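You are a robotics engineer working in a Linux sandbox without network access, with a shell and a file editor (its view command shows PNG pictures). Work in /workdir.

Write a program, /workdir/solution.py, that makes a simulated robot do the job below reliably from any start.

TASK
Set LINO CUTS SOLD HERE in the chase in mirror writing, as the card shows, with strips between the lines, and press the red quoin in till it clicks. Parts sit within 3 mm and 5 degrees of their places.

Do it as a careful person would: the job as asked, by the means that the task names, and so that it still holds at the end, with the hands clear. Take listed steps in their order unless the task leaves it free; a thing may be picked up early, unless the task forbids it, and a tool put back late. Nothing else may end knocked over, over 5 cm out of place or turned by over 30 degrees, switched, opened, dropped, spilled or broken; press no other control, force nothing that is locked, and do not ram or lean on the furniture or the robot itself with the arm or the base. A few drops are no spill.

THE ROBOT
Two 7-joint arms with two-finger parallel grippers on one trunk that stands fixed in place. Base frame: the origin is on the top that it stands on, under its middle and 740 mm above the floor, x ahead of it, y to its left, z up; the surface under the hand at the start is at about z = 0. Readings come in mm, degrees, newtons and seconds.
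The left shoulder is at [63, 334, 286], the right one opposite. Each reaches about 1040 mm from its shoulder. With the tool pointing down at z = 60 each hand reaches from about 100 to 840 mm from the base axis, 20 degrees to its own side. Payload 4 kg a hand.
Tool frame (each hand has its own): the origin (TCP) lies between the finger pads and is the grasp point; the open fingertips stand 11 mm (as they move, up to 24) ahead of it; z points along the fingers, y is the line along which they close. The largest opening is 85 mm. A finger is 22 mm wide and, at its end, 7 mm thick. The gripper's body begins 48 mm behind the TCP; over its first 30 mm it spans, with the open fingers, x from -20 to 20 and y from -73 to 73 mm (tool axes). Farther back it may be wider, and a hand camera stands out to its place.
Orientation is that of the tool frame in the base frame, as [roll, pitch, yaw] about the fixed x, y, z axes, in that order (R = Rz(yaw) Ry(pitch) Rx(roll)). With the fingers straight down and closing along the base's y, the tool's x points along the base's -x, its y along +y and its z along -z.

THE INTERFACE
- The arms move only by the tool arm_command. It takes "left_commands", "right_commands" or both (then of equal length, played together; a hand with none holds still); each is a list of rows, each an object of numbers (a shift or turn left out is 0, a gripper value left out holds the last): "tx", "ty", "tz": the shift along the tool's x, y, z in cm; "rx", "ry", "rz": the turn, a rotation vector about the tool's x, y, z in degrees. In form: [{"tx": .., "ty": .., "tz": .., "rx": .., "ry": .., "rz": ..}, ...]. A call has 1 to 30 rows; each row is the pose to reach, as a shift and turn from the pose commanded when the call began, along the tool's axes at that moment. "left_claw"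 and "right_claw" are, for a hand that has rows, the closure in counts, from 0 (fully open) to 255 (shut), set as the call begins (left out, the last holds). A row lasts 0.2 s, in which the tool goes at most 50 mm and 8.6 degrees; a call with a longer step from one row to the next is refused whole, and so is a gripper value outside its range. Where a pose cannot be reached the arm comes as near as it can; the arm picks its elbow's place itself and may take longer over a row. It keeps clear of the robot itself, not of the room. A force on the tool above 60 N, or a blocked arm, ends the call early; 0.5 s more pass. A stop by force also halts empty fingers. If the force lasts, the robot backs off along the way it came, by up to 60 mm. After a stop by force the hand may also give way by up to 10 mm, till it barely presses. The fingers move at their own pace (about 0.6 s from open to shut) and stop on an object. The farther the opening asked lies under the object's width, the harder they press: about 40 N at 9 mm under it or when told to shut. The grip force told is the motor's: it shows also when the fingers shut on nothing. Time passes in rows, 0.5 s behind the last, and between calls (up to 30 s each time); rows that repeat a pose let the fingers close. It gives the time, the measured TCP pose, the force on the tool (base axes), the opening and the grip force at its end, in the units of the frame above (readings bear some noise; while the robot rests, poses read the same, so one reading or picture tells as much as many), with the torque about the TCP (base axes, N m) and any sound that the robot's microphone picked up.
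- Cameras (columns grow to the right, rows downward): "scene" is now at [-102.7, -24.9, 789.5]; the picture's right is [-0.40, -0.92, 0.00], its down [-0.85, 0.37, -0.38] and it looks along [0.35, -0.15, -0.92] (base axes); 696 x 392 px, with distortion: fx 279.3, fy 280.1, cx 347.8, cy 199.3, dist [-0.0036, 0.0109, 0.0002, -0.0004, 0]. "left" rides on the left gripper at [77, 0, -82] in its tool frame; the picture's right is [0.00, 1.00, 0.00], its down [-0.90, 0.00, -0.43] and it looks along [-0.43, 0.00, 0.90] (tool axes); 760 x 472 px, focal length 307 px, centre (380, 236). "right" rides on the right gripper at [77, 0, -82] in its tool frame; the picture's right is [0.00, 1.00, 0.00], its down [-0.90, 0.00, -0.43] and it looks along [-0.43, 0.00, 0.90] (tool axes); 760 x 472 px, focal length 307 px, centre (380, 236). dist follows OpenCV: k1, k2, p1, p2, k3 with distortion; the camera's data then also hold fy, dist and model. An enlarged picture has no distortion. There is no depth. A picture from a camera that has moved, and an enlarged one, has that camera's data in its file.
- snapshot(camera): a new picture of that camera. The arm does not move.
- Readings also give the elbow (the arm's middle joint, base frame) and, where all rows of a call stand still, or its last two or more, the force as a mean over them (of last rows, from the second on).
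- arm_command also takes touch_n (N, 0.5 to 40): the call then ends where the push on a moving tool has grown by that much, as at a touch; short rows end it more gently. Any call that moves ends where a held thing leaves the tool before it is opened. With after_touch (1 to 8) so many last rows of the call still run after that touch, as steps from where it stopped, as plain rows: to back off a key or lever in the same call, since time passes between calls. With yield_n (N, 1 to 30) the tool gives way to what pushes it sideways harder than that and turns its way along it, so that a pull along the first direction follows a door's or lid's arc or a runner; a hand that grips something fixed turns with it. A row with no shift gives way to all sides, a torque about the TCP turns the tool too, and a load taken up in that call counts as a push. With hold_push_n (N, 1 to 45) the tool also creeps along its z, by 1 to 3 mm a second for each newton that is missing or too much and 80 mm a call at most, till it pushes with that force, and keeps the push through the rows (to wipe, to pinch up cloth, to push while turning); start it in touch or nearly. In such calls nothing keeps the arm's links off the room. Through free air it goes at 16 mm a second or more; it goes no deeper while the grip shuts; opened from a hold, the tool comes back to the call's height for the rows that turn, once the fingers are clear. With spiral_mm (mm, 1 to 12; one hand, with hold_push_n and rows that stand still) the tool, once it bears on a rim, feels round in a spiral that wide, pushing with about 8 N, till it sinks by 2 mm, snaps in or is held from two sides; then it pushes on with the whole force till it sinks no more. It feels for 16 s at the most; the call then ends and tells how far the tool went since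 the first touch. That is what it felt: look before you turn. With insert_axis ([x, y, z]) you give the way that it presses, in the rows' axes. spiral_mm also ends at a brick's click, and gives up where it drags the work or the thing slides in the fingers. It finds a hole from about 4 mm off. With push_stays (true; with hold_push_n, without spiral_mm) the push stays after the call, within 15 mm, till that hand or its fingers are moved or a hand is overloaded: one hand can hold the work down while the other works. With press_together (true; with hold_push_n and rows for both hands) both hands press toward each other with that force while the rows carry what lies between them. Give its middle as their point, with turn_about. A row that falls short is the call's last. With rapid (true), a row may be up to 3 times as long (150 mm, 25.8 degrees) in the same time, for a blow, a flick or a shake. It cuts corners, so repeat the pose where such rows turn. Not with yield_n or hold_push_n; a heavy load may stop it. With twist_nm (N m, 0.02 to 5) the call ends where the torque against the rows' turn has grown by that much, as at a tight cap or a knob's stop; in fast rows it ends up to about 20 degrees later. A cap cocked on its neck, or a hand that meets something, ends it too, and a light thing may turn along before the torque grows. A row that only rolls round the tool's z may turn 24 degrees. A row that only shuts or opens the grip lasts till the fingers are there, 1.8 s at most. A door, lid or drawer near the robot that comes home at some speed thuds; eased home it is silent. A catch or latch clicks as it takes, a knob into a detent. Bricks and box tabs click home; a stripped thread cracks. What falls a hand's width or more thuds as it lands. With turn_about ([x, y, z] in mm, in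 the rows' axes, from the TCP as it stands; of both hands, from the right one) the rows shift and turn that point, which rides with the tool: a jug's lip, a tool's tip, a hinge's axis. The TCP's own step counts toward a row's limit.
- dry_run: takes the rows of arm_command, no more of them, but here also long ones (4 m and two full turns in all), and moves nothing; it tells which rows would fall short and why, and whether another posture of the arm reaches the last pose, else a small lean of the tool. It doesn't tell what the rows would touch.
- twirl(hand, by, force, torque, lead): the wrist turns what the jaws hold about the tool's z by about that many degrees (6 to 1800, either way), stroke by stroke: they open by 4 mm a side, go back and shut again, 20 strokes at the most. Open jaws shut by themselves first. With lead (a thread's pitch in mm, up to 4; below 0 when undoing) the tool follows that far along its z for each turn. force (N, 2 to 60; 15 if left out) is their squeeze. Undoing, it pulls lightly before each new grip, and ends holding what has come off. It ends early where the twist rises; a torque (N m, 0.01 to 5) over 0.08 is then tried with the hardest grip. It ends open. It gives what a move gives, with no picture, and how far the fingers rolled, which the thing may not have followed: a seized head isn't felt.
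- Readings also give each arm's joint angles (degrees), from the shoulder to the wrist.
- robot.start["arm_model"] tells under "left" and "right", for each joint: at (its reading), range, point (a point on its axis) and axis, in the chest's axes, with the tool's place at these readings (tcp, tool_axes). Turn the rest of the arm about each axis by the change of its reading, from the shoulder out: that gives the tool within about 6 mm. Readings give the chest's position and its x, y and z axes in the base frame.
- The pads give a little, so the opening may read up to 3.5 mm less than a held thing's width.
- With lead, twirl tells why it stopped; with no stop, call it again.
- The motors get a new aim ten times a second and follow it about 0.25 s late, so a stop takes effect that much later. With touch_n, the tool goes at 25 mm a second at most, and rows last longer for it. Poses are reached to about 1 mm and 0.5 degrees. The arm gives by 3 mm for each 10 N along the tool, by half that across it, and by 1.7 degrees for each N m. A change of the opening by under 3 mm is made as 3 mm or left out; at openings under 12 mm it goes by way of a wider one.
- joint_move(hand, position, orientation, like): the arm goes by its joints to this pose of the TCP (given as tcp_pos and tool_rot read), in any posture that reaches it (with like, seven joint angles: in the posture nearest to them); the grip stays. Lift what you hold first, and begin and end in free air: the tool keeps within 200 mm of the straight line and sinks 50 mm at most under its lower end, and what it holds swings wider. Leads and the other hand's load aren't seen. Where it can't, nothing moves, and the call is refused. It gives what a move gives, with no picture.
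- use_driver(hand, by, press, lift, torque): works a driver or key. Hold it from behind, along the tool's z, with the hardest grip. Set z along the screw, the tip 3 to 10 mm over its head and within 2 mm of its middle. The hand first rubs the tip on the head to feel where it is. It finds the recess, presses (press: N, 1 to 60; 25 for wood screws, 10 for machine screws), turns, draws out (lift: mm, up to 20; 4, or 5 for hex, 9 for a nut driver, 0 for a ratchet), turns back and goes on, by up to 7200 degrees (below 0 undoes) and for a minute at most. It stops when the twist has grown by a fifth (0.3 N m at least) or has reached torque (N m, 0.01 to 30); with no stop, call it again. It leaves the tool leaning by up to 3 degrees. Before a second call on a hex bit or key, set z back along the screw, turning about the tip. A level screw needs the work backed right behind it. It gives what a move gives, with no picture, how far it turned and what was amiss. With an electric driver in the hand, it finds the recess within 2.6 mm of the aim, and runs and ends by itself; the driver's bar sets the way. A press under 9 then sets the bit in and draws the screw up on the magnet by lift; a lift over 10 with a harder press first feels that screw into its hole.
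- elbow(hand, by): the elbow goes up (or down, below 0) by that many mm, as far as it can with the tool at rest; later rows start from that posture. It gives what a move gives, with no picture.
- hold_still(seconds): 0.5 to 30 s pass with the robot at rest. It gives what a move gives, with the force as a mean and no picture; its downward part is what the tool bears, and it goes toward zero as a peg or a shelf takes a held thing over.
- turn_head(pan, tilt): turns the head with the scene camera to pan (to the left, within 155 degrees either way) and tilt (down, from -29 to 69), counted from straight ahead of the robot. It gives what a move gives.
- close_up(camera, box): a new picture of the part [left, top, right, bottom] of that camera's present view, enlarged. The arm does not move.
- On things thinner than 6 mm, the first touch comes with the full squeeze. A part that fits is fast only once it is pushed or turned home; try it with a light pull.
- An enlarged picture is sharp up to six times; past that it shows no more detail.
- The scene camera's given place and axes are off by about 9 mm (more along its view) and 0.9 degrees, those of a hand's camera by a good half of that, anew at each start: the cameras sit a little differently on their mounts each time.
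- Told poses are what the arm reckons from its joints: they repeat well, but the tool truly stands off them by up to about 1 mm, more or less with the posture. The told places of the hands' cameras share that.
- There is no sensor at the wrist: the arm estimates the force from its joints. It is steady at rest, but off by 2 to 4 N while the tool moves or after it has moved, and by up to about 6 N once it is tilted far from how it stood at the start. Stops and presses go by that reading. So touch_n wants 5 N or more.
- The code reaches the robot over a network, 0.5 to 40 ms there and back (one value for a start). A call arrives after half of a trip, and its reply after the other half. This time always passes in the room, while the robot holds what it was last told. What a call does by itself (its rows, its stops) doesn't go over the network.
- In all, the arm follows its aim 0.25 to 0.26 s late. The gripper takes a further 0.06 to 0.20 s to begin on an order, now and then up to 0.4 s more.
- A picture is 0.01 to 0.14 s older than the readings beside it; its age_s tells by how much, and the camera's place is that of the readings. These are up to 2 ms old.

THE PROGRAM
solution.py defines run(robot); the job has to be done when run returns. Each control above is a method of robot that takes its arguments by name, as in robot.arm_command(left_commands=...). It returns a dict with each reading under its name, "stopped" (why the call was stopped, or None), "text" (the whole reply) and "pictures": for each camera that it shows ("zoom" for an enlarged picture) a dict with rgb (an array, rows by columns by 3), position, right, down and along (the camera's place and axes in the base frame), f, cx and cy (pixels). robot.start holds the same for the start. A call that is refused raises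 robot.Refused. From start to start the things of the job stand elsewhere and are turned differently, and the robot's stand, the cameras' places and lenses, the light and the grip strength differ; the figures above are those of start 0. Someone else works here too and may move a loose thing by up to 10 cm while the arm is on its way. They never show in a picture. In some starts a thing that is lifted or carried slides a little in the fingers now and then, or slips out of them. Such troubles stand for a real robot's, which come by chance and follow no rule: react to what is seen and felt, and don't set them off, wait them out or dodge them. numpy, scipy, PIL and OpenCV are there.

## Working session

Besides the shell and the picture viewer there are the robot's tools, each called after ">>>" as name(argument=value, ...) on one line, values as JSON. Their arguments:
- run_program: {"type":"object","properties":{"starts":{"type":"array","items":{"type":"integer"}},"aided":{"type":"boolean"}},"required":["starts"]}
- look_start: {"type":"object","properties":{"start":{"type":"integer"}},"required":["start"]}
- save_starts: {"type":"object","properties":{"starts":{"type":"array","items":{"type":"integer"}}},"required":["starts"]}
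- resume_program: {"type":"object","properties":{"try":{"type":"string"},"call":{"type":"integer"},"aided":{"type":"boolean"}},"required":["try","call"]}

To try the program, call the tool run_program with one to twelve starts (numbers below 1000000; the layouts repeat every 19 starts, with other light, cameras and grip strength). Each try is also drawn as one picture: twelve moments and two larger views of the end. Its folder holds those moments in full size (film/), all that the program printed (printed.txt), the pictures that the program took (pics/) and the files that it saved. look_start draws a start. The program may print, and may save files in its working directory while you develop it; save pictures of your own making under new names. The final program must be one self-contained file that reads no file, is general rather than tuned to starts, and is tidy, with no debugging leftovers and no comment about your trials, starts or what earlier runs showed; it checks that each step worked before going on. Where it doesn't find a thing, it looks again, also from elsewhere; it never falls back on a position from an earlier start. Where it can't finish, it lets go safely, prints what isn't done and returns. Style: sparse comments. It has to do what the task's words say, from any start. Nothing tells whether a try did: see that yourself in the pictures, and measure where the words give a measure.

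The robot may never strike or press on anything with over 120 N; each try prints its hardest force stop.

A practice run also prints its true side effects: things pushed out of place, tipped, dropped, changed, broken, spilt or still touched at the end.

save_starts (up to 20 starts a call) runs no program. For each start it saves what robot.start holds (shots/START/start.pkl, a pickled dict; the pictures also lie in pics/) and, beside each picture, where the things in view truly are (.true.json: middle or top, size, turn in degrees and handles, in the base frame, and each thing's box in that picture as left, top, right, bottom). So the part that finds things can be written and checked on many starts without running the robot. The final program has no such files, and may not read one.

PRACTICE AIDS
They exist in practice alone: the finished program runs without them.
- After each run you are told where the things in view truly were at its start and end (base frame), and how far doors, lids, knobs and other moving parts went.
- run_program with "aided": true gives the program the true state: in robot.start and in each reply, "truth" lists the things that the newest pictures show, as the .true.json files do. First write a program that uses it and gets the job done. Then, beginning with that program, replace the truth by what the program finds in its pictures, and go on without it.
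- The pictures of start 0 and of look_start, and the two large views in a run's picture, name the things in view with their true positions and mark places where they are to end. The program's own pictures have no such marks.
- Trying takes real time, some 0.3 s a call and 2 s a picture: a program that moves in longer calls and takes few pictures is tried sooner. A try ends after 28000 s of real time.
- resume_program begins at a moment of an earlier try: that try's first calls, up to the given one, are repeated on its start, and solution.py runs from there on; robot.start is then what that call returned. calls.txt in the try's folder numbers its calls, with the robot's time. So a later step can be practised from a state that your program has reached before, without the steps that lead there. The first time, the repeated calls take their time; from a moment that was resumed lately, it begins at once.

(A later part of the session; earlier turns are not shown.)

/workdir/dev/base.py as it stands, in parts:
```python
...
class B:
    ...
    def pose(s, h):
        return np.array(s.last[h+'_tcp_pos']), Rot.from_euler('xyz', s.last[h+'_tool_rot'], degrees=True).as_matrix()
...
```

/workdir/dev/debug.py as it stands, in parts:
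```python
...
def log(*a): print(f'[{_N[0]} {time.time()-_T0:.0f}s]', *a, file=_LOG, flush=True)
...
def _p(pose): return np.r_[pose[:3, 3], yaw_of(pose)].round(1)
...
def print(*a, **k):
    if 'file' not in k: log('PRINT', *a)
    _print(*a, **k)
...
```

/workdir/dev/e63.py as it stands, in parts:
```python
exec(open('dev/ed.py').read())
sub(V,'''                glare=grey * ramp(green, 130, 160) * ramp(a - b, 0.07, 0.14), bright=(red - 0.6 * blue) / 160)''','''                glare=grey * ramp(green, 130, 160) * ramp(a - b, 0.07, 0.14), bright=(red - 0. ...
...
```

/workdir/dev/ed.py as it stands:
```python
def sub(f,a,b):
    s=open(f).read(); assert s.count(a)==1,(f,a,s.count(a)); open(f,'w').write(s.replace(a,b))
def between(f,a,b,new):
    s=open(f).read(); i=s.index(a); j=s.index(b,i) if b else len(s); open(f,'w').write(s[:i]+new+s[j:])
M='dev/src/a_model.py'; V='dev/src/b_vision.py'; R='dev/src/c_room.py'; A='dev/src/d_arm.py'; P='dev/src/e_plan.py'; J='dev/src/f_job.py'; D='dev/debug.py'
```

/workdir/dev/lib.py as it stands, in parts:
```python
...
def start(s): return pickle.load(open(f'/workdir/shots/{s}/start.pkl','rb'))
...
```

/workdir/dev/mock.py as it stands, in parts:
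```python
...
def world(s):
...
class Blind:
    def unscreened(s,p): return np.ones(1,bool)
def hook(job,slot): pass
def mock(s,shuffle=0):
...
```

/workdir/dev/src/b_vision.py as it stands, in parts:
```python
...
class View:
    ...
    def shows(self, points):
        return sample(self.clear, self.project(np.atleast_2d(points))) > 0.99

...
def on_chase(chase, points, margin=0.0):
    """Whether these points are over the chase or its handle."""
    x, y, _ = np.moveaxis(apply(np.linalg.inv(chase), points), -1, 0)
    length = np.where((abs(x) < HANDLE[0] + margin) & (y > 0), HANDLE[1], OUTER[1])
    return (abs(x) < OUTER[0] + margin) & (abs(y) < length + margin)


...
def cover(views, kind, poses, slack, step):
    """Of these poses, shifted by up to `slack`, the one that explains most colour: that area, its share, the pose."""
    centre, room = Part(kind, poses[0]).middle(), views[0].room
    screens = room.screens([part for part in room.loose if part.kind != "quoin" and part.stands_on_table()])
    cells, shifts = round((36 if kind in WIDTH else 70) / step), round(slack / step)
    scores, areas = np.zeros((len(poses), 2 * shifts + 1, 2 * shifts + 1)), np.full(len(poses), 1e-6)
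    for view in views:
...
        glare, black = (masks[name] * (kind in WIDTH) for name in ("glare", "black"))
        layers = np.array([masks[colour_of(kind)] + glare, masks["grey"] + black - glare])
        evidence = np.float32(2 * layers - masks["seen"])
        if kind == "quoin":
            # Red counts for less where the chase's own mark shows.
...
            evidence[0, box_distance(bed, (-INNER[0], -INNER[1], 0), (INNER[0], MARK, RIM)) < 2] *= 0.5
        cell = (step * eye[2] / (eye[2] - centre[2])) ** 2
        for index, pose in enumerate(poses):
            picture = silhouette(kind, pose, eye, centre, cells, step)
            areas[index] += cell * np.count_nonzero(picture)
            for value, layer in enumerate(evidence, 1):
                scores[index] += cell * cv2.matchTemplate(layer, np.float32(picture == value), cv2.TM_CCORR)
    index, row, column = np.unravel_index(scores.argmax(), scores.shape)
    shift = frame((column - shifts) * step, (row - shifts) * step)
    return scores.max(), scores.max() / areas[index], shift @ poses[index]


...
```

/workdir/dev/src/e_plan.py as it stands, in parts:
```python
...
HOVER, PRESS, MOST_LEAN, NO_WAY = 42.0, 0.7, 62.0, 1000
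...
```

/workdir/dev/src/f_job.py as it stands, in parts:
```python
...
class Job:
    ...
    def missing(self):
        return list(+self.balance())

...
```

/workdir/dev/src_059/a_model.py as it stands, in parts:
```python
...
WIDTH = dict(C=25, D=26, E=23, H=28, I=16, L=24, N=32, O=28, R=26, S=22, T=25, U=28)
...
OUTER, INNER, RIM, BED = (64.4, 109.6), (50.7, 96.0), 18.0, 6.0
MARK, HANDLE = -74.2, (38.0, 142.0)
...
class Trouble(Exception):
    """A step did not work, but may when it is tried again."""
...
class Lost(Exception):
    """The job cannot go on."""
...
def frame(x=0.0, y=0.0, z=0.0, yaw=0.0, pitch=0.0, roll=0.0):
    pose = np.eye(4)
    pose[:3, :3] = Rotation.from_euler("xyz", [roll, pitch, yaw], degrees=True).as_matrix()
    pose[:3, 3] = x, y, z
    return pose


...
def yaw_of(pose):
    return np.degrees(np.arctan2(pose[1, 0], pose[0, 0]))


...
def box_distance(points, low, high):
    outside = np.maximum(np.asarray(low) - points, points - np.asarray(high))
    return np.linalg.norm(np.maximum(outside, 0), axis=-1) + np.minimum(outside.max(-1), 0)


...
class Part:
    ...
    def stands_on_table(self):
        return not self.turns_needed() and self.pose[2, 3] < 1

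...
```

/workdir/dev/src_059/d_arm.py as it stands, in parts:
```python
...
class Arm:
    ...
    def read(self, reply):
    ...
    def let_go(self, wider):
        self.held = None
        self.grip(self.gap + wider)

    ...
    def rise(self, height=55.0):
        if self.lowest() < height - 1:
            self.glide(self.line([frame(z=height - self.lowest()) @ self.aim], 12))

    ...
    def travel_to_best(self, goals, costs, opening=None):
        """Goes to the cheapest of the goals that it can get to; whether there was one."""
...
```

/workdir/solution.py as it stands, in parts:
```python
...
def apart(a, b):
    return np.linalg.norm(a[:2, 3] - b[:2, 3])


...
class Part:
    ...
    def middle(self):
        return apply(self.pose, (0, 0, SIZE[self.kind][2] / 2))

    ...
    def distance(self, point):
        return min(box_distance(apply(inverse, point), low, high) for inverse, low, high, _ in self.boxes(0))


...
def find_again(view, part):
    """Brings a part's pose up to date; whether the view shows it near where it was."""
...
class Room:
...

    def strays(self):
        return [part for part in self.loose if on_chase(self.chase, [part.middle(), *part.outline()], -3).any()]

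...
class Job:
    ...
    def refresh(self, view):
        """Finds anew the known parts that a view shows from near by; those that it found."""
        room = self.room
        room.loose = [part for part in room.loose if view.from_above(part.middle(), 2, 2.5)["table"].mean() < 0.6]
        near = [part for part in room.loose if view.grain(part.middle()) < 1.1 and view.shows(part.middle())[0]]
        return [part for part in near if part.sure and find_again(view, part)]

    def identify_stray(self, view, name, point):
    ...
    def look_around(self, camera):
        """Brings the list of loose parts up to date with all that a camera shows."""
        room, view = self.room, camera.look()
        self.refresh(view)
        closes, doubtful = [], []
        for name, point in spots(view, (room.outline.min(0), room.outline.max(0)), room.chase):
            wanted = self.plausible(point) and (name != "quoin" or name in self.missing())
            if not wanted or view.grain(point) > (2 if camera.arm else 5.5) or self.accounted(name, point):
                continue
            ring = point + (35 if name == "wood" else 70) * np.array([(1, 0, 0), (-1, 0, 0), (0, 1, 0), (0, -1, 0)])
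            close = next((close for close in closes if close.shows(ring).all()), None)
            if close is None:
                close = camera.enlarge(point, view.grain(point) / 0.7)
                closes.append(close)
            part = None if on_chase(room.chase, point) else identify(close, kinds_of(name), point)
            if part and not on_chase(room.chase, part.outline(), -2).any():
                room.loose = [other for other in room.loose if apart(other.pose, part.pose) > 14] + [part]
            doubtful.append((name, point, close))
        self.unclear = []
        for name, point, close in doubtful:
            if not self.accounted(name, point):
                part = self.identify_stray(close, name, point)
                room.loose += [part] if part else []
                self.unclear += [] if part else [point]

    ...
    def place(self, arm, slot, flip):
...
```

View /workdir/pics/a.png

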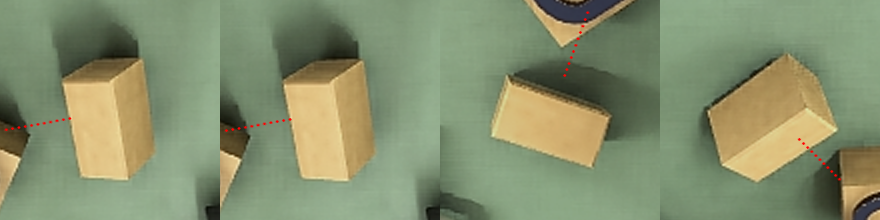

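```bash
cd /workdir && cat > dev/e64.py <<'E'
exec(open('dev/ed.py').read())
sub(V,'''            evidence[0, box_distance(bed, (-INNER[0], -INNER[1], 0), (INNER[0], MARK, RIM)) < 2] *= 0.5
''','''            evidence[0, box_distance(bed, (-INNER[0], -INNER[1], 0), (INNER[0], MARK, RIM)) < 2] *= 0.5
        elif kind in WIDTH:
            # The stances of a block differ in little but where its letter shows.
            evidence[1] *= 2
''')
E
python3 dev/e64.py; sed -i 's/def unscreened(s,p): return/def unscreened(s,p,q): return/' dev/mock.py; tail -4 dev/mock.py; sed -n '/^def cover(/,/^def cover_near/p' dev/src/b_vision.py
(OMP_NUM_THREADS=1 timeout 550 python3 dev/mock.py 0 2 4 6 8 10 12 14 16 18 > /tmp/m1.txt 2>&1 &  OMP_NUM_THREADS=1 timeout 550 python3 dev/mock.py 1 3 5 7 9 11 13 15 17 > /tmp/m2.txt 2>&1; wait); cat /tmp/m1.txt /tmp/m2.txt | sed 's/\[[^]]*\]//g; s/park//g' | cut -c1-230
```

```text
    for a in sys.argv[1:]:
        s,_,sh=a.partition(':')
        try: mock(int(s),int(sh or 0))
        except Trouble as e: globals().pop('print',0); print(s,'TROUBLE',e)
def cover(views, kind, poses, slack, step):
    """Of these poses, shifted by up to `slack`, the one that explains most colour: that area, its share, the pose."""
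    centre, room = Part(kind, poses[0]).middle(), views[0].room
    screens = room.screens([part for part in room.loose if part.kind != "quoin" and part.stands_on_table()])
    cells, shifts = round((36 if kind in WIDTH else 70) / step), round(slack / step)
    scores, areas = np.zeros((len(poses), 2 * shifts + 1, 2 * shifts + 1)), np.full(len(poses), 1e-6)
    for view in views:
        masks, eye = view.from_above(centre, cells + shifts, step, screens), view.pose[:3, 3]
        glare, black = (masks[name] * (kind in WIDTH) for name in ("glare", "black"))
        layers = np.array([masks[colour_of(kind)] + glare, masks["grey"] + black - glare])
        evidence = np.float32(2 * layers - masks["seen"])
        if kind == "quoin":
            # Red counts for less where the chase's own mark shows.
            bed = apply(np.linalg.inv(room.chase), view.at_height(masks["points"], BED))
            evidence[0, box_distance(bed, (-INNER[0], -INNER[1], 0), (INNER[0], MARK, RIM)) < 2] *= 0.5
        elif kind in WIDTH:
            # The stances of a block differ in little but where its letter shows.
            evidence[1] *= 2
        cell = (step * eye[2] / (eye[2] - centre[2])) ** 2
        for index, pose in enumerate(poses):
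            picture = silhouette(kind, pose, eye, centre, cells, step)
            areas[index] += cell * np.count_nonzero(picture)
            for value, layer in enumerate(evidence, 1):
                scores[index] += cell * cv2.matchTemplate(layer, np.float32(picture == value), cv2.TM_CCORR)
    index, row, column = np.unravel_index(scores.argmax(), scores.shape)
    shift = frame((column - shifts) * step, (row - shifts) * step)
    return scores.max(), scores.max() / areas[index], shift @ poses[index]


def cover_near(views, part, slack, changes=None):
0     cal5 cal5 lL/10 lL lI/10 lI rN/10 rN lO ls rC rU lT rS rs rS rO rO rL/20 rL rD rs - lE lR lE rq | len 13213 high 0 top 101 rows 3046 calls 346 cpu 39
2     cal5 rL/20 rL rI rN rO rs rC rU rT rS rs rs rS rO/50 rO rL/20 rL rD rs/10 rs - rE rR - - | len 9190 high 0 top 93 rows 2433 calls 302 cpu 22
4     cal5 cal5 rL lI lN rO ls lC/10 lC lU rT rS ls rS/10 lS rO lO rL/10 lL lD ls/10 ls - lE lR - rq lq | len 12257 high 0 top 101 rows 3149 calls 345 cpu 42
6     cal5 cal5 rL rI lN lO ls lC/10 lC lU rT lS rs rS/10 rS rO lL lD ls rH rE - - rq | len 10595 high 0 top 144 rows 2690 calls 308 cpu 27
8     cal5 cal5 lL/10 lL rO/14 rI/14 rI rN/10 rN rO ls lC lU rT/20 rT rS ls lS lO/40 lO - rD ls lH lE lR - lq/45 lq | len 12458 high 0 top 135 rows 3176 calls 396 cpu 58
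10     cal5 cal5 rL rI lN lN lO ls lC rU lT/10 lT lS rs rS lO/20 rO rL/20 rL rD ls - - - - lq/30 lq | len 10816 high 19 top 168 rows 2926 calls 339 cpu 49
12     cal5 rL rI/20 rI rN rO rs rC rU rT rS rs rS rO/30 rO rL/50 rL rD rs rH rE rR - - | len 10609 high 0 top 103 rows 2340 calls 305 cpu 22
14     cal5 cal5 lL lI lN rO rs rC lU lT rT rS rs lS lO lL/10 rL lD/10 rD rs - rE - - rq/6 | len 9282 high 0 top 96 rows 2748 calls 295 cpu 32
16     cal5 cal5 rL lI rN rO rs lC lU lT lS ls - lO/10 rO rL rD rs rH rE lR - rq/30 rq | len 10796 high 0 top 92 rows 2675 calls 301 cpu 31
Traceback (most recent call last):
  File "/workdir/dev/mock.py", line 112, in <module>
    try: mock(int(s),int(sh or 0))
         ~~~~^^^^^^^^^^^^^^^^^^^^^
  File "/workdir/dev/mock.py", line 103, in mock
    try: job.advance(slot)
         ~~~~~~~~~~~^^^^^^
  File "/workdir/dev/src/f_job.py", line 577, in advance
    if self.lies_ready(parts, slot) and not (plans and slot.kind in WIDTH):
                       ~~~~~^^^
IndexError: list index out of range
1     cal5 cal5 rL rI lN lO ls rC/22 rC lU rT/10 rT rS rs rS/10 rS rO rL rD ls lH lE - - lq/30 lq | len 9105 high 0 top 94 rows 2794 calls 323 cpu 31
3     cal5 cal5 - - rN rO/20 lO ls lC lU rT lS ls lS/20 lS rO/10 lO - rD ls lH/10 lH lE lR - rq survey lq/45 lq | len 10011 high 53 top 220 rows 2919 calls 328 cpu 65
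5     cal5 cal5 rL - rN rO rs rC/10 rC lU - lS ls lS rO lO rL/10 lL - rs ls rH/10 lH rE lE lR - rq lq | len 10208 high 0 top 129 rows 3013 calls 336 cpu 46
7     cal5 cal5 rL rI lN lO rs lC rU/10 rU rT rS rs rS lO/30 rO lL rD/10 rD ls - rE - - lq/30 lq | len 11851 high 0 top 93 rows 2898 calls 339 cpu 31
9     cal5 rL rI/20 rI rN rO rs rC rC rU rT/20 rT rS rs rS/10 rS rO/60 rO rL rD rs - rE - - rq/22 rq | len 11301 high 0 top 91 rows 2607 calls 325 cpu 28
11     cal5 cal5 rL rI rN rO rs rC rU lT/10 lT lS ls rS/10 lS rO/20 lO lL lD rs - rE - - lq/45 lq | len 9280 high 0 top 132 rows 2652 calls 310 cpu 31
13     cal5 cal5 rL rI lN rO rs lC/10 rC rU rT rS rs lS rO lL rD ls - rE lR - rq | len 9429 high 0 top 118 rows 2462 calls 336 cpu 18
15     cal5 cal5 rL lI lN rO rs lC/10 lC lU lT rS rs rS lO/10 lO - lD ls lH rE/10 lE lR - lq/45 lq | len 11308 high 31 top 269 rows 2839 calls 332 cpu 45
17     cal5 rL rI/20 rI rN rO rs rC rU rT/40 rT rS rs rS rO rL/20 rL rD/10 rD rs rH rE rR - rL/30 rq/31 rq | len 11834 high 0 top 93 rows 2965 calls 388 cpu 36
```

```bash
cd /workdir && cat > dev/t115.py <<'E'
import sys; sys.argv=sys.argv[:1]
exec(open('/workdir/dev/mock.py').read())
try: mock(18,0)
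except Exception as e:
    globals().pop('print',0); print(repr(e)); print(' '.join(LOG))
E
OMP_NUM_THREADS=1 python3 dev/t115.py | cut -c1-900
```

```text
IndexError('list index out of range')
[0. 0. 0.] [0. 0. 0.] park[423. 161. 380.  65.] park[ 164. -716.  380.   15.] cal5 cal5 lL rI lN/20 lN rO rs lC/20 lC rU rT rS/20 lS rs lS/30 lS rO rL/10 rL rD rE
```

```bash
cd /workdir && cat > dev/t115.py <<'E'
import sys,traceback; sys.argv=sys.argv[:1]
exec(open('/workdir/dev/mock.py').read())
try: mock(18,0)
except Exception as e:
    globals().pop('print',0); tb=e.__traceback__
    while tb.tb_next: tb=tb.tb_next
    l=tb.tb_frame.f_locals; job=l['self']; print(l['slot'].kind,[(p.kind,p.pose[:2,3].round().tolist()) for p in job.room.loose]); print(LOG[-6:]); print([(k,p[:2,3].round().tolist()) for k,p in world(18)[3]]); print(job.room.chase[:2,3],yaw_of(job.room.chase))
E
OMP_NUM_THREADS=1 python3 dev/t115.py | cut -c1-900
```

```text
strip []
['lS', 'rO', 'rL/10', 'rL', 'rD', 'rE']
[('L', [304.0, -367.0]), ('I', [508.0, -237.0]), ('N', [108.0, -170.0]), ('O', [392.0, -455.0]), ('strip', [223.0, 96.0]), ('C', [80.0, -44.0]), ('U', [180.0, 51.0]), ('T', [483.0, -78.0]), ('S', [107.0, 91.0]), ('strip', [179.0, 214.0]), ('S', [14.0, 113.0]), ('O', [607.0, -175.0]), ('L', [342.0, -234.0]), ('D', [354.0, -298.0]), ('strip', [464.0, -156.0]), ('H', [297.0, -263.0]), ('E', [407.0, -162.0]), ('E', [281.0, 125.0]), ('strip', [245.0, 82.0])]
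[286.81 -50.58] -53.99999999999999
```

```bash
cd /workdir && cat > dev/e65.py <<'E'
exec(open('dev/ed.py').read())
sub(R,'''    def strays(self):''','''    def note(self, part):
        """Lists a loose part that has just been seen, instead of any that was thought to be in its place."""
        self.loose = [other for other in self.loose if other.distance(part.middle()) > 3] + [part]

    def strays(self):''')
sub(J,'''                room.loose = [other for other in room.loose if apart(other.pose, part.pose) > 14] + [part]
''','''                room.note(part)
''')
sub(J,'''        return [part for part in near if part.sure and find_again(view, part)]
''','''        found = [part for part in near if part.sure and find_again(view, part)]
        for part in found:
            room.note(part)
        return [part for part in found if part in room.loose]
''')
E
python3 dev/e65.py && awk 'length>120' dev/src/*.py; python3 dev/build.py debug && python3 -m pyflakes solution.py 2>/dev/null | head; grep -n "spots\|unscreened\|refresh" dev/debug.py | head; cat dev/build.py; sed -n 1,200p dev/debug.py | grep -n "drops" | head
```

```text
2214 lines
import glob,sys
s=''.join(open(f).read() for f in sorted(glob.glob('/workdir/dev/src/*.py')))
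for extra in sys.argv[1:]: s+='\n\n'+open('/workdir/dev/'+extra+'.py').read()
compile(s,'solution.py','exec'); open('/workdir/solution.py','w').write(s); print(len(s.splitlines()),'lines')
```

```bash
cd /workdir && cat dev/drops.py; ls dev/*.py | grep -v "/t[0-9]\|/e[0-9]" | tr '\n' ' '
```

```text
_ARM = {}
_place = Job.place; _travel = Arm.travel
def _drop_place(self, arm, slot, flip):
    if 'rng' not in _ARM:
        _ARM['rng'] = np.random.default_rng(int(self.robot.start['pictures']['scene']['rgb'].astype(int).sum()) % 100000)
        _ARM['slots'] = set(_ARM['rng'].choice(20, 4, replace=False).tolist())
    index = self.slots.index(slot)
    _ARM['on'] = index in _ARM['slots']; _ARM['slots'].discard(index)
    return _place(self, arm, slot, flip)
def _drop_travel(self, goal, opening=None):
    if not (self.held and _ARM.pop('on', False)): return _travel(self, goal, opening)
    stops = self.route(goal, opening, self.room.shunned()) or self.route(goal, opening)
    poses = np.vstack([between(a, b, 8) for a, b in zip(stops, stops[1:])] + [[goal]])
    left = np.cumsum(np.linalg.norm(np.diff(poses[::-1, :3, 3], axis=0), axis=1))[::-1]
    d = _ARM['rng'].uniform(5, 90); cut = int(np.argmax(left < d))
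    _travel(self, poses[cut], opening)
    kind = self.held.kind; where = relative(self.room.chase, self.tool @ self.held.pose)
    rest = list(poses[cut::3])[:6] + [goal]; rest = self.line([rest[-2]], 30)
    self.follow(rest, self.width + 8); self.held = None
    self.follow([self.aim] * 3, max(self.width - 12, 0))
    log('DROP', kind, round(d), _p(where))
    _ARM['report'] = kind
    raise Trouble(f'(injected) {kind} dropped')
Job.place = _drop_place; Arm.travel = _drop_travel
_stock = Job.take_stock
def _stock2(self):
    _stock(self)
    if self.robot.truth and _ARM.get('report'):
        kind = _ARM.pop('report')
        for t in self.robot.truth:
            n = t['name'].split()
            if (n[1].upper() == kind or n[1] == kind): log('TRUTH', t['name'], t['centre'], t.get('yaw'), relative(self.room.chase, frame(*t['centre']))[:3, 3].round())
Job.take_stock = _stock2
dev/base.py dev/build.py dev/carry.py dev/col.py dev/debug.py dev/drops.py dev/dump.py dev/ed.py dev/ends.py dev/fit0.py dev/fit1.py dev/fit2.py dev/forcedrag.py dev/gl.py dev/h.py dev/keen.py dev/lib.py dev/m.py dev/mock.py dev/nosheet.py dev/p.py dev/quit.py dev/res141.py dev/res227.py dev/res369.py dev/shift.py dev/stats.py dev/v1_debug.py 
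```

```bash
cd /workdir && cat > dev/beside.py <<'E'
_ARM = {'left': {0, 1, 2, 3}}
_place = Job.place
def _drop_place(self, arm, slot, flip):
    rng = _ARM.setdefault('rng', np.random.default_rng(int(self.robot.start['pictures']['scene']['rgb'].astype(int).sum()) % 100000))
    index = self.slots.index(slot)
    if index not in _ARM['left']: return _place(self, arm, slot, flip)
    _ARM['left'].discard(index); arm.rise(HOVER)
    others = [p for p in self.room.loose if p.stands_on_table() and p.kind != 'quoin' and not on_chase(self.room.chase, p.middle(), 45)]
    for k in rng.permutation(len(others)):
        o = others[k]; a = rng.uniform(0, 360); d = rng.uniform(17, 26)
        at = o.pose @ frame(yaw=a) @ frame(d, 0, 34)
        goals = [at @ frame(yaw=y) @ np.linalg.inv(arm.held.pose) for y in range(0, 360, 30)]
        if arm.travel_to_best(goals, rng.uniform(0, 30, 12)):
            kind = arm.held.kind; arm.let_go(14)
            log('DROP', kind, 'at', o.kind, _p(o.pose), round(d))
            raise Trouble(f'(injected) {kind} dropped at {o.kind}')
    return _place(self, arm, slot, flip)
Job.place = _drop_place
_adv = Job.advance
def _adv2(self, slot):
    if len(self.room.done) >= 4 and not self.missing(): raise Lost('(test over)')
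    return _adv(self, slot)
Job.advance = _adv2
E
python3 dev/build.py debug beside
```

```text
2239 lines
```

>>> run_program(starts=[0,1,4,5,7,11], aided=true)

```text
start 0: the program ran to its end; ended at 1640 s after 880 calls; force stops 0; side effects: none; picture: runs/060_start0/film.png
truly, at the start (base frame, mm): type chase middle [247.0, -77.0, 9.0], turned -95.0 degrees; letter l block middle [176.0, -346.0, 12.0], turned -63.0 degrees; letter i block middle [137.0, -196.0, 12.0], turned 11.0 degrees; letter n block middle [124.0, 182.0, 12.0], turned -32.0 degrees; letter o block middle [290.0, -315.0, 12.0], turned -100.0 degrees; spacing strip middle [322.0, 67.0, 6.0], turned 34.0 degrees; letter c block middle [187.0, 132.0, 12.0], turned -141.0 degrees; letter u block middle [247.0, 195.0, 12.0], turned 163.0 degrees; letter t block middle [353.0, -313.0, 12.0], turned -9.0 degrees; letter s block middle [300.0, 253.0, 12.0], turned -160.0 degrees; spacing strip middle [381.0, 151.0, 6.0], turned -170.0 degrees; letter s block middle [178.0, 75.0, 12.0], turned -136.0 degrees; letter o block middle [488.0, -319.0, 12.0], turned 8.0 degrees; letter l block middle [243.0, -437.0, 12.0], turned 101.0 degrees; letter d block middle [314.0, -370.0, 12.0], turned -176.0 degrees; spacing strip middle [391.0, -228.0, 6.0], turned -62.0 degrees
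truly, at the end (base frame, mm): type chase middle [247.0, -77.0, 9.0], turned -95.0 degrees; letter l block middle [356.0, -357.0, 12.0], turned 42.0 degrees; letter i block middle [309.0, -101.0, 18.0], turned 85.0 degrees; letter n block middle [311.0, -77.0, 18.0], turned -95.0 degrees; letter o block middle [307.0, 59.0, 24.0], turned -113.0 degrees; spacing strip middle [322.0, 68.0, 6.0], turned 35.0 degrees; letter c block middle [187.0, 132.0, 12.0], turned -141.0 degrees; letter u block middle [247.0, 195.0, 12.0], turned 163.0 degrees; letter t block middle [355.0, -310.0, 12.0], turned -10.0 degrees; letter s block middle [300.0, 253.0, 12.0], turned -160.0 degrees; spacing strip middle [381.0, 151.0, 6.0], turned -170.0 degrees; letter s block middle [178.0, 75.0, 12.0], turned -136.0 degrees; letter o block middle [312.0, -47.0, 18.0], turned -95.0 degrees; letter l block middle [307.0, -121.0, 18.0], turned -95.0 degrees; letter d block middle [313.0, -374.0, 12.0], turned -178.0 degrees; spacing strip middle [391.0, -228.0, 6.0], turned -62.0 degrees
Trying again: (injected) L dropped at O.
Trying again: (injected) I dropped at S.
Trying again: (injected) N dropped at strip.
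Trying again: (injected) O dropped at strip.
Not done: (test over). Not in place: strip, C, U, T, S, strip, S, O, L, D, strip, H, E, R, E, quoin.
calls 880, 1412 s

start 1: the program ran to its end; ended at 900 s after 445 calls; force stops 0; side effects: none; picture: runs/060_start1/film.png
truly, at the start (base frame, mm): type chase middle [323.0, 96.0, 9.0], turned 91.0 degrees; letter l block middle [227.0, 324.0, 12.0], turned 35.0 degrees; letter i block middle [433.0, -51.0, 12.0], turned -5.0 degrees; letter n block middle [425.0, 336.0, 12.0], turned 13.0 degrees; letter o block middle [212.0, -244.0, 12.0], turned 71.0 degrees; spacing strip middle [347.0, 273.0, 6.0], turned -112.0 degrees; letter c block middle [65.0, 203.0, 12.0], turned 103.0 degrees; letter u block middle [425.0, 419.0, 12.0], turned 140.0 degrees; letter t block middle [160.0, 127.0, 12.0], turned -85.0 degrees; letter s block middle [148.0, 226.0, 12.0], turned 73.0 degrees; spacing strip middle [355.0, 432.0, 6.0], turned -75.0 degrees; letter s block middle [197.0, -3.0, 12.0], turned -165.0 degrees; letter o block middle [145.0, -20.0, 12.0], turned -158.0 degrees; letter l block middle [458.0, -120.0, 12.0], turned -24.0 degrees; letter d block middle [435.0, -210.0, 12.0], turned -37.0 degrees; spacing strip middle [335.0, -63.0, 6.0], turned -100.0 degrees
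truly, at the end (base frame, mm): type chase middle [323.0, 96.0, 9.0], turned 91.0 degrees; letter l block middle [413.0, -238.0, 12.0], turned 158.0 degrees; letter i block middle [258.0, 113.0, 18.0], turned -89.0 degrees; letter n block middle [258.0, 89.0, 18.0], turned 91.0 degrees; letter o block middle [259.0, 59.0, 18.0], turned 91.0 degrees; spacing strip middle [347.0, 273.0, 6.0], turned -112.0 degrees; letter c block middle [65.0, 203.0, 12.0], turned 103.0 degrees; letter u block middle [425.0, 419.0, 12.0], turned 140.0 degrees; letter t block middle [160.0, 127.0, 12.0], turned -85.0 degrees; letter s block middle [148.0, 226.0, 12.0], turned 73.0 degrees; spacing strip middle [357.0, 433.0, 6.0], turned -72.0 degrees; letter s block middle [197.0, -3.0, 12.0], turned -165.0 degrees; letter o block middle [382.0, -224.0, 12.0], turned -137.0 degrees; letter l block middle [258.0, 133.0, 18.0], turned 91.0 degrees; letter d block middle [274.0, -25.0, 12.0], turned -60.0 degrees; spacing strip middle [335.0, -63.0, 6.0], turned -100.0 degrees
Trying again: (injected) L dropped at E.
Trying again: (injected) I dropped at D.
Trying again: (injected) N dropped at strip.
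Trying again: (injected) O dropped at E.
Not done: (test over). Not in place: strip, C, U, T, S, strip, S, O, L, D, strip, H, E, R, E, quoin.
calls 445, 780 s

start 4: the program ran to its end; ended at 569 s after 310 calls; force stops 0; side effects: none; picture: runs/060_start4/film.png
truly, at the start (base frame, mm): type chase middle [281.0, -199.0, 9.0], turned -84.0 degrees; letter l block middle [275.0, -497.0, 12.0], turned -170.0 degrees; letter i block middle [236.0, -311.0, 12.0], turned -159.0 degrees; letter n block middle [195.0, -55.0, 12.0], turned 144.0 degrees; letter o block middle [412.0, -449.0, 12.0], turned -82.0 degrees; spacing strip middle [376.0, -40.0, 6.0], turned -101.0 degrees; letter c block middle [97.0, -7.0, 12.0], turned 1.0 degrees; letter u block middle [285.0, -82.0, 12.0], turned -117.0 degrees; letter t block middle [425.0, -314.0, 12.0], turned 56.0 degrees; letter s block middle [272.0, 120.0, 12.0], turned 13.0 degrees; spacing strip middle [351.0, 142.0, 6.0], turned -76.0 degrees; letter s block middle [150.0, 171.0, 12.0], turned 81.0 degrees; letter o block middle [380.0, -525.0, 12.0], turned 176.0 degrees; letter l block middle [265.0, -574.0, 12.0], turned 140.0 degrees; letter d block middle [288.0, -341.0, 12.0], turned -129.0 degrees; spacing strip middle [344.0, -344.0, 6.0], turned -81.0 degrees
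truly, at the end (base frame, mm): type chase middle [281.0, -199.0, 9.0], turned -84.0 degrees; letter l block middle [349.0, -231.0, 18.0], turned -84.0 degrees; letter i block middle [347.0, -211.0, 18.0], turned -85.0 degrees; letter n block middle [344.0, -187.0, 18.0], turned -85.0 degrees; letter o block middle [341.0, -157.0, 18.0], turned 95.0 degrees; spacing strip middle [376.0, -40.0, 6.0], turned -101.0 degrees; letter c block middle [97.0, -7.0, 12.0], turned 1.0 degrees; letter u block middle [285.0, -81.0, 12.0], turned -117.0 degrees; letter t block middle [425.0, -314.0, 12.0], turned 56.0 degrees; letter s block middle [272.0, 120.0, 12.0], turned 13.0 degrees; spacing strip middle [351.0, 142.0, 6.0], turned -76.0 degrees; letter s block middle [150.0, 171.0, 12.0], turned 81.0 degrees; letter o block middle [445.0, -424.0, 15.0], turned -25.0 degrees; letter l block middle [348.0, -427.0, 17.0], turned 2.0 degrees; letter d block middle [288.0, -341.0, 12.0], turned -129.0 degrees; spacing strip middle [344.0, -344.0, 6.0], turned -81.0 degrees
Trying again: (injected) L dropped at O.
Trying again: (injected) I dropped at U.
Trying again: (injected) N dropped at S.
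Trying again: (injected) O dropped at O.
Not done: (test over). Not in place: strip, C, U, T, S, strip, S, O, L, D, strip, H, E, R, E, quoin.
calls 310, 470 s

start 5: the program ran to its end; ended at 944 s after 503 calls; force stops 0; side effects: none; picture: runs/060_start5/film.png
truly, at the start (base frame, mm): type chase middle [326.0, -312.0, 9.0], turned -94.0 degrees; letter l block middle [245.0, -458.0, 12.0], turned 52.0 degrees; letter n block middle [257.0, -3.0, 12.0], turned 76.0 degrees; letter o block middle [448.0, -457.0, 12.0], turned -44.0 degrees; spacing strip middle [411.0, -139.0, 6.0], turned 52.0 degrees; letter c block middle [115.0, -32.0, 12.0], turned -60.0 degrees; letter u block middle [251.0, -176.0, 12.0], turned 84.0 degrees; letter s block middle [241.0, 69.0, 12.0], turned -89.0 degrees; spacing strip middle [399.0, 43.0, 6.0], turned 132.0 degrees; letter s block middle [347.0, -40.0, 12.0], turned 68.0 degrees; letter o block middle [439.0, -513.0, 12.0], turned 58.0 degrees; letter l block middle [466.0, -587.0, 12.0], turned 79.0 degrees; spacing strip middle [379.0, -451.0, 6.0], turned -85.0 degrees; letter h block middle [315.0, -427.0, 12.0], turned 3.0 degrees; letter e block middle [356.0, -680.0, 12.0], turned 130.0 degrees; letter r block middle [458.0, -48.0, 12.0], turned -166.0 degrees
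truly, at the end (base frame, mm): type chase middle [326.0, -312.0, 9.0], turned -94.0 degrees; letter l block middle [165.0, 42.0, 12.0], turned 116.0 degrees; letter i block middle [389.0, -335.0, 18.0], turned -94.0 degrees; letter n block middle [391.0, -311.0, 18.0], turned -94.0 degrees; letter o block middle [393.0, -281.0, 18.0], turned 86.0 degrees; spacing strip middle [411.0, -139.0, 6.0], turned 52.0 degrees; letter c block middle [115.0, -32.0, 12.0], turned -60.0 degrees; letter u block middle [251.0, -176.0, 12.0], turned 84.0 degrees; letter t block middle [225.0, -700.0, 12.0], turned -147.0 degrees; letter s block middle [241.0, 69.0, 12.0], turned -89.0 degrees; spacing strip middle [399.0, 43.0, 6.0], turned 132.0 degrees; letter s block middle [347.0, -40.0, 12.0], turned 68.0 degrees; letter o block middle [286.0, -674.0, 12.0], turned 75.0 degrees; letter l block middle [388.0, -355.0, 18.0], turned -94.0 degrees; letter d block middle [162.0, -422.0, 12.0], turned 42.0 degrees; spacing strip middle [379.0, -451.0, 6.0], turned -85.0 degrees
Trying again: (injected) L dropped at S.
Trying again: (injected) I dropped at H.
Trying again: (injected) N dropped at U.
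Trying again: (injected) O dropped at T.
Not done: (test over). Not in place: strip, C, U, T, S, strip, S, O, L, D, strip, H, E, R, E, quoin.
calls 503, 855 s

start 7: the program ran to its end; ended at 816 s after 434 calls; force stops 0; side effects: none; picture: runs/060_start7/film.png
truly, at the start (base frame, mm): type chase middle [253.0, 98.0, 9.0], turned -78.0 degrees; letter l block middle [238.0, -163.0, 12.0], turned -136.0 degrees; letter i block middle [424.0, -273.0, 12.0], turned 108.0 degrees; letter n block middle [324.0, 426.0, 12.0], turned 88.0 degrees; letter o block middle [180.0, -72.0, 12.0], turned -166.0 degrees; spacing strip middle [433.0, 179.0, 6.0], turned -99.0 degrees; letter c block middle [459.0, 272.0, 12.0], turned -162.0 degrees; letter u block middle [169.0, 296.0, 12.0], turned -116.0 degrees; letter t block middle [380.0, -166.0, 12.0], turned 132.0 degrees; letter s block middle [285.0, 247.0, 12.0], turned -130.0 degrees; spacing strip middle [382.0, 413.0, 6.0], turned -71.0 degrees; letter s block middle [225.0, 342.0, 12.0], turned -12.0 degrees; letter o block middle [53.0, -167.0, 12.0], turned 123.0 degrees; letter l block middle [351.0, 260.0, 12.0], turned -104.0 degrees; letter d block middle [116.0, -101.0, 12.0], turned -128.0 degrees; spacing strip middle [428.0, 0.0, 6.0], turned -92.0 degrees
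truly, at the end (base frame, mm): type chase middle [253.0, 98.0, 9.0], turned -78.0 degrees; letter l block middle [324.0, 74.0, 18.0], turned -78.0 degrees; letter i block middle [320.0, 94.0, 18.0], turned -78.0 degrees; letter n block middle [315.0, 117.0, 18.0], turned 102.0 degrees; letter o block middle [302.0, 268.0, 12.0], turned -154.0 degrees; spacing strip middle [434.0, 179.0, 6.0], turned -100.0 degrees; letter c block middle [459.0, 272.0, 12.0], turned -162.0 degrees; letter u block middle [169.0, 296.0, 12.0], turned -116.0 degrees; letter t block middle [380.0, -166.0, 12.0], turned 132.0 degrees; letter s block middle [271.0, 238.0, 12.0], turned -122.0 degrees; spacing strip middle [382.0, 413.0, 6.0], turned -71.0 degrees; letter s block middle [225.0, 342.0, 12.0], turned -12.0 degrees; letter o block middle [308.0, 147.0, 18.0], turned -78.0 degrees; letter l block middle [330.0, -162.0, 12.0], turned 47.0 degrees; letter d block middle [116.0, -101.0, 12.0], turned -128.0 degrees; spacing strip middle [428.0, 0.0, 6.0], turned -92.0 degrees
Trying again: (injected) L dropped at E.
Trying again: (injected) I dropped at S.
Trying again: (injected) N dropped at strip.
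Trying again: (injected) O dropped at H.
Not done: (test over). Not in place: strip, C, U, T, S, strip, S, O, L, D, strip, H, E, R, E, quoin.
calls 434, 673 s

start 11: the program ran to its end; ended at 916 s after 507 calls; force stops 0; side effects: none; picture: runs/060_start11/film.png
truly, at the start (base frame, mm): type chase middle [316.0, -100.0, 9.0], turned -90.0 degrees; letter l block middle [155.0, 5.0, 12.0], turned -91.0 degrees; letter i block middle [305.0, -450.0, 12.0], turned 156.0 degrees; letter n block middle [445.0, 11.0, 12.0], turned 97.0 degrees; letter o block middle [353.0, -298.0, 12.0], turned 44.0 degrees; spacing strip middle [359.0, 52.0, 6.0], turned -55.0 degrees; letter c block middle [262.0, 93.0, 12.0], turned -98.0 degrees; letter u block middle [383.0, 146.0, 12.0], turned 178.0 degrees; letter t block middle [162.0, -270.0, 12.0], turned -123.0 degrees; letter s block middle [463.0, 166.0, 12.0], turned -89.0 degrees; spacing strip middle [276.0, 210.0, 6.0], turned -178.0 degrees; letter s block middle [139.0, 259.0, 12.0], turned -93.0 degrees; letter o block middle [213.0, -472.0, 12.0], turned -69.0 degrees; letter l block middle [434.0, -201.0, 12.0], turned -39.0 degrees; letter d block middle [201.0, -219.0, 12.0], turned -84.0 degrees; spacing strip middle [289.0, -249.0, 6.0], turned -92.0 degrees
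truly, at the end (base frame, mm): type chase middle [316.0, -100.0, 9.0], turned -90.0 degrees; letter l block middle [381.0, -139.0, 18.0], turned -90.0 degrees; letter i block middle [381.0, -119.0, 18.0], turned -90.0 degrees; letter n block middle [380.0, -95.0, 18.0], turned -90.0 degrees; letter o block middle [380.0, -64.0, 18.0], turned 90.0 degrees; spacing strip middle [361.0, 50.0, 6.0], turned -55.0 degrees; letter c block middle [262.0, 93.0, 12.0], turned -98.0 degrees; letter u block middle [383.0, 146.0, 12.0], turned 178.0 degrees; letter t block middle [162.0, -270.0, 12.0], turned -123.0 degrees; letter s block middle [463.0, 166.0, 12.0], turned -89.0 degrees; spacing strip middle [276.0, 210.0, 6.0], turned -178.0 degrees; letter s block middle [139.0, 259.0, 12.0], turned -93.0 degrees; letter o block middle [143.0, -443.0, 12.0], turned -69.0 degrees; letter l block middle [262.0, 152.0, 12.0], turned 171.0 degrees; letter d block middle [201.0, -219.0, 12.0], turned -84.0 degrees; spacing strip middle [289.0, -249.0, 6.0], turned -92.0 degrees
Trying again: (injected) L dropped at strip.
Trying again: (injected) I dropped at O.
Trying again: (injected) N dropped at E.
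Trying again: (injected) O dropped at C.
Not done: (test over). Not in place: strip, C, U, T, S, strip, S, O, L, D, strip, H, E, R, E, quoin.
calls 507, 763 s
```

```bash
cd /workdir && grep -v "\]     [lr] \|elbow\|look_around\|HELD\|  SET\|empty_hand\|take_stock \$\|identify_stray wood" runs/060_start0/log.txt | cut -c1-130 | awk 'NR>8' | head -120 | awk '{k=$3" "$4; if (k==p) n++; else n=0; p=k; if (n<2) print}' | head -90
```

```text
[55 94s] fetch L
[56 102s] approach left L [ 184.5 -348.7   -0.   -61.5] tool [ 188. -347.   33. -151.   -5.    9.] open 48
[60 112s] approach -> True [ 175.1 -346.4    0.   -63.3] slant 0.0
[63 115s] put_down 
[69 123s] put_down -> [ 200. -250.    0.  -30.] slant 0
[69 123s] approach left L [ 200. -250.    0.  -30.] tool [ 199. -249.   37.  150.    0.    0.] open 54
[71 126s] approach -> True [ 199.4 -248.2    0.   -30. ] slant 0.0
[79 139s] DROP L at O [ 298.  -314.6    0.    81.3] 25
[79 139s] PRINT Trying again: (injected) L dropped at O.
[88 156s] identify_stray -> L [ 365.5 -354.    23.    42. ] slant 180.0
[93 166s] take_stock -> done 0
[93 166s] survey L [ 365.5 -354.    13. ] slant 180
[108 195s] survey -> L [ 355.75 -356.85   13.  ] slant 180 z [ 0. -0. -1.]
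[108 196s] fetch L
[110 205s] approach right L [ 242.5 -438.1    0.   100.9] tool [ 251. -437.   32. -169.   -4.   20.] open 48
[112 209s] approach -> True [ 242.5 -436.3    0.   102.5] slant 0.0
[115 212s] put_down 
[123 225s] put_down -> [ 425.  -25.    0. -150.] slant 0
[123 225s] approach right L [ 425.  -25.    0. -150.] tool [ 426.  -24.   37. -150.    0.    0.] open 54
[125 228s] approach -> True [ 426.4  -24.3    0.  -148.1] slant 0.0
[128 231s] place L
[138 245s] fetch I
[142 254s] approach left I [ 136.5 -196.7    0.    11. ] tool [ 141. -196.   32. -169.   -2.   10.] open 54
[146 262s] approach -> True [ 136.2 -195.7    0.    11. ] slant 0.0
[149 265s] put_down 
[159 281s] put_down -> [ 425. -125.    0.  180.] slant 0
[159 281s] approach left I [ 425. -125.    0.  180.] tool [ 430. -125.   37.   -0.    0.    0.] open 54
[162 283s] approach -> True [ 426.3 -125.8    0.  -180. ] slant 0.0
[170 297s] DROP I at S [178.2  76.9   0.   44.7] 24
[170 297s] PRINT Trying again: (injected) I dropped at S.
[178 309s] identify_stray -> I [189.2   9.3  26.    6. ] slant 90.0
[182 316s] take_stock -> done 1
[182 316s] survey I [199.14  10.37  26.  ] slant 90
[195 354s] survey -> I [209.87  11.23   8.  ] slant 90 z [0.99 0.1  0.  ]
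[195 354s] fetch I
[199 372s] approach right I [199.9  10.2   8.    6. ] tool [211.  11.  32. -84.   0.  -0.] open 47.0
[202 378s] approach -> True [199.9  10.2   8.    6. ] slant 90.0
[205 381s] put_down 
[211 389s] put_down -> [244.2 110.    8.  -60. ] slant 90
[211 389s] survey I [249.25 101.3    8.  ] slant 90
[222 408s] survey -> I [250.52 100.21   8.  ] slant 90 z [ 0.53 -0.85  0.  ]
[222 408s] fetch I
[226 425s] approach right I [245.2 108.7   8.  -58. ] tool [260.  85.  25. -58.  38.  24.] open 54
[237 437s] approach -> True [245.2 108.7   8.  -58. ] slant 90.0
[240 440s] put_down 
[256 464s] put_down -> [ 175. -225.    0.  180.] slant 0
[256 464s] approach left I [ 175. -225.    0.  180.] tool [ 180. -225.   37.  180.    0.    0.] open 54
[266 475s] approach -> True [ 174.1 -223.9    0.  -180. ] slant 0.0
[269 478s] place I
[281 496s] fetch N
[286 507s] approach right N [123.5 179.8  -0.  149.6] tool [127. 178.  32. 150.   5.   9.] open 54
[289 514s] approach -> True [124.6 180.8   0.  149.5] slant 0.0
[292 517s] put_down 
[300 532s] put_down -> [425. -25.   0. -30.] slant 0
[300 532s] approach right N [425. -25.   0. -30.] tool [425. -25.  37. -30.   0.   0.] open 54
[303 534s] approach -> True [426.8 -24.1   0.  -28. ] slant 0.0
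[309 541s] DROP N at strip [382.2 155.9   0.   11.6] 23
[309 541s] PRINT Trying again: (injected) N dropped at strip.
[318 553s] identify_stray -> N [310.5 200.   23.   38. ] slant 180.0
[324 563s] take_stock -> done 2
[324 563s] survey N [310.5 200.   13. ] slant 180
[335 583s] survey -> N [319.52 198.02  13.  ] slant 180 z [ 0. -0. -1.]
[335 583s] fetch N
[338 599s] approach right N [319.5 198.   23.   36. ] tool [329. 184.  28. -54.  36.  26.] open 56
[348 611s] approach -> True [319.5 198.   23.   36. ] slant 180.0
[351 614s] put_down 
[365 631s] put_down -> [425.  -36.5  15.  180. ] slant 90
[365 631s] survey N [425.  -26.5  15. ] slant 90
[384 651s] survey -> N [423.96 -24.91  15.  ] slant 90 z [-0.03  1.    0.  ]
[384 651s] fetch N
[390 668s] approach right N [ 424.3  -34.9   15.  -178. ] tool [423.  -7.  32.  92. -45.  -2.] open 56
[398 678s] approach -> True [ 424.3  -34.9   15.  -178. ] slant 90.0
[401 682s] put_down 
[413 698s] put_down -> [ 225. -350.    0. -150.] slant 0
[413 698s] approach left N [ 225. -350.    0. -150.] tool [ 225. -350.   37. -150.    0.    0.] open 54
[421 709s] approach -> True [ 224.4 -350.7    0.  -149.7] slant 0.0
[424 713s] place N
[435 729s] approach left O [ 289.9 -315.5    0.    79.7] tool [ 290. -316.   37.   80.   -0.   -0.] open 54
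[438 734s] approach -> True [ 290.1 -314.7    0.    79.7] slant 0.0
[446 747s] DROP O at strip [325.1  66.4  -0.   36. ] 24
[446 747s] PRINT Trying again: (injected) O dropped at strip.
[462 770s] identify_stray strip [286.5  42.   12. ]
[462 770s] identify_stray strip [349.5  87.   12. ]
[462 771s] take_stock -> done 3
[462 771s] search ['strip', 'H']
[482 806s] identify_stray -> O [304.5  69.    0.   64. ] slant 0.0
[482 806s] survey O [304.5  69.   10. ] slant 0
[493 823s] survey -> C [185.76 133.13  10.  ] slant 0 z [ 0. -0.  1.]
[493 823s] search ['O']
[557 926s] identify_stray -> O [  95.5 -844.    23.   154. ] slant 180.0
```

```bash
cd /workdir && grep -v "\]     [lr] \|elbow\|HELD\|  SET\|empty_hand\|take_stock \$" runs/060_start0/log.txt | awk '{ if (match($0,/\[[0-9]+/)) { n=substr($0,RSTART+1,RLENGTH-1)+0; if (n>=446) print } }' | grep -v "look_around \(left\|right\|scene\)" | sed -E 's/(look_around -> [0-9]+).*(unclear.*)/\1 \2/' | cut -c1-130 | awk '{k=$3" "$4; if (k==p) n++; else n=0; p=k; if (n<1) print}' | grep -v "identify_stray wood \[ *-" | head -60; grep "^\[\(455\|456\|457\|458\|459\|462\|482\) .*look_around ->" runs/060_start0/log.txt | cut -c1-600
```

```text
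[446 747s] DROP O at strip [325.1  66.4  -0.   36. ] 24
[446 747s] PRINT Trying again: (injected) O dropped at strip.
[454 757s] identify_stray wood [352.5 249.   12. ]
[454 758s] look_around -> 16 unclear [[352.0, 249.0]]
[462 770s] identify_stray strip [286.5  42.   12. ]
[462 771s] look_around -> 16 unclear [[286.0, 42.0], [350.0, 87.0]]
[462 771s] take_stock -> done 3
[462 771s] search ['strip', 'H']
[471 784s] identify_stray wood [352.5 249.   12. ]
[471 784s] look_around -> 16 unclear [[352.0, 249.0]]
[477 794s] identify_stray wood [316.5  42.   12. ]
[477 795s] look_around -> 16 unclear [[316.0, 42.0]]
[482 806s] identify_stray wood [298.5  75.   12. ]
[482 806s] identify_stray -> O [304.5  69.    0.   64. ] slant 0.0
[482 806s] look_around -> 17 unclear []
[482 806s] survey O [304.5  69.   10. ] slant 0
[493 823s] survey -> C [185.76 133.13  10.  ] slant 0 z [ 0. -0.  1.]
[493 823s] search ['O']
[499 833s] identify_stray wood [352.5 252.   12. ]
[499 834s] look_around -> 16 unclear [[352.0, 252.0]]
[512 855s] look_around -> 16 unclear [[-82.0, 90.0], [-82.0, 120.0], [-82.0, 174.0], [-82.0, 210.0], [-82.0, 255.0]]
[527 880s] look_around -> 16 unclear [[-74.0, -234.0], [-74.0, -201.0], [-76.0, -129.0]]
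[535 889s] look_around -> 16 unclear [[-62.0, -531.0], [-68.0, -438.0]]
[557 925s] identify_stray wood [  43.5 -822.    12. ]
[557 926s] identify_stray -> O [  95.5 -844.    23.   154. ] slant 180.0
[557 926s] identify_stray wood [ 157.5 -819.    12. ]
[557 926s] identify_stray strip [ 151.5 -834.    12. ]
[557 926s] look_around -> 17 unclear [[44.0, -822.0], [158.0, -819.0], [152.0, -834.0]]
[557 926s] survey O [  95.5 -844.    13. ] slant 180
[568 946s] survey -> E [414.02  52.87  10.  ] slant 0 z [ 0. -0.  1.]
[568 946s] search ['O']
[571 952s] look_around -> 16 unclear []
[580 966s] identify_stray strip [289.5  42.   12. ]
[580 966s] look_around -> 16 unclear [[290.0, 42.0]]
[585 973s] look_around -> 16 unclear [[-82.0, 117.0], [-82.0, 174.0], [-82.0, 204.0], [-86.0, 255.0]]
[599 996s] look_around -> 16 unclear [[-74.0, -237.0], [-74.0, -201.0]]
[608 1009s] look_around -> 16 unclear [[-62.0, -534.0], [-64.0, -498.0], [-70.0, -438.0]]
[620 1027s] look_around -> 16 unclear [[-58.0, -714.0], [-62.0, -648.0], [-64.0, -609.0]]
[645 1067s] identify_stray wood [322.5  21.   12. ]
[645 1067s] identify_stray -> O [321.5  20.    0.   66. ] slant 0.0
[645 1067s] identify_stray wood [442.5  48.   12. ]
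[645 1067s] look_around -> 17 unclear [[442.0, 48.0]]
[645 1067s] survey O [321.5  20.   10. ] slant 0
[662 1090s] survey -> E [422.48  55.31  10.  ] slant 0 z [-0. -0.  1.]
[662 1090s] search ['O']
[669 1100s] look_around -> 17 unclear []
[674 1106s] identify_stray wood [ 355.5 -357.    12. ]
[674 1106s] identify_stray strip [ 241.5 -840.    12. ]
[674 1106s] look_around -> 15 unclear [[356.0, -357.0], [242.0, -840.0]]
[684 1122s] identify_stray wood [ 355.5 -357.    12. ]
[684 1123s] identify_stray -> L [ 355.5 -357.    23.   120. ] slant 180.0
[684 1123s] look_around -> 16 unclear []
[689 1131s] look_around -> 16 unclear [[-80.0, 219.0], [-82.0, 285.0]]
[695 1138s] look_around -> 16 unclear [[-86.0, 255.0], [-88.0, 321.0], [-88.0, 366.0]]
[727 1184s] identify_stray wood [  34.5 -825.    12. ]
[727 1185s] identify_stray strip [ 151.5 -834.    12. ]
[727 1185s] look_around -> 16 unclear [[34.0, -825.0], [152.0, -834.0]]
[744 1208s] look_around -> 16 unclear [[-80.0, 63.0], [-80.0, 234.0], [-76.0, 543.0], [-80.0, 576.0]]
[761 1233s] look_around -> 16 unclear [[-82.0, 174.0], [-76.0, 582.0]]
[778 1254s] look_around -> 16 unclear [[-80.0, 456.0], [-80.0, 507.0], [-80.0, 546.0], [-80.0, 600.0]]
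[462 771s] look_around -> 16 R(380,255,30) U(249,194,164) strip(394,-231,120) E(418,56,-49) quoin(395,-384,89) L(356,-357,44,z23,s180) O(489,-319,8) T(356,-309,-10) O(309,62,68) S(289,254,22) I(425,262,68) S(178,77,45) C(186,134,-141) strip(383,153,10) E(247,-198,127) D(313,-375,-178) unclear [[286.0, 42.0], [350.0, 87.0]]
[482 806s] look_around -> 17 E(248,-198,127) U(248,198,163) E(423,57,-50) S(301,256,20) R(380,255,30) strip(381,153,10) H(441,269,66) strip(322,69,35) strip(391,-229,118) quoin(395,-384,90) L(356,-357,44,z23,s180) O(488,-320,8) T(355,-311,-10) S(177,77,45) C(186,134,-141) D(312,-375,-178) O(304,69,64) unclear []
```

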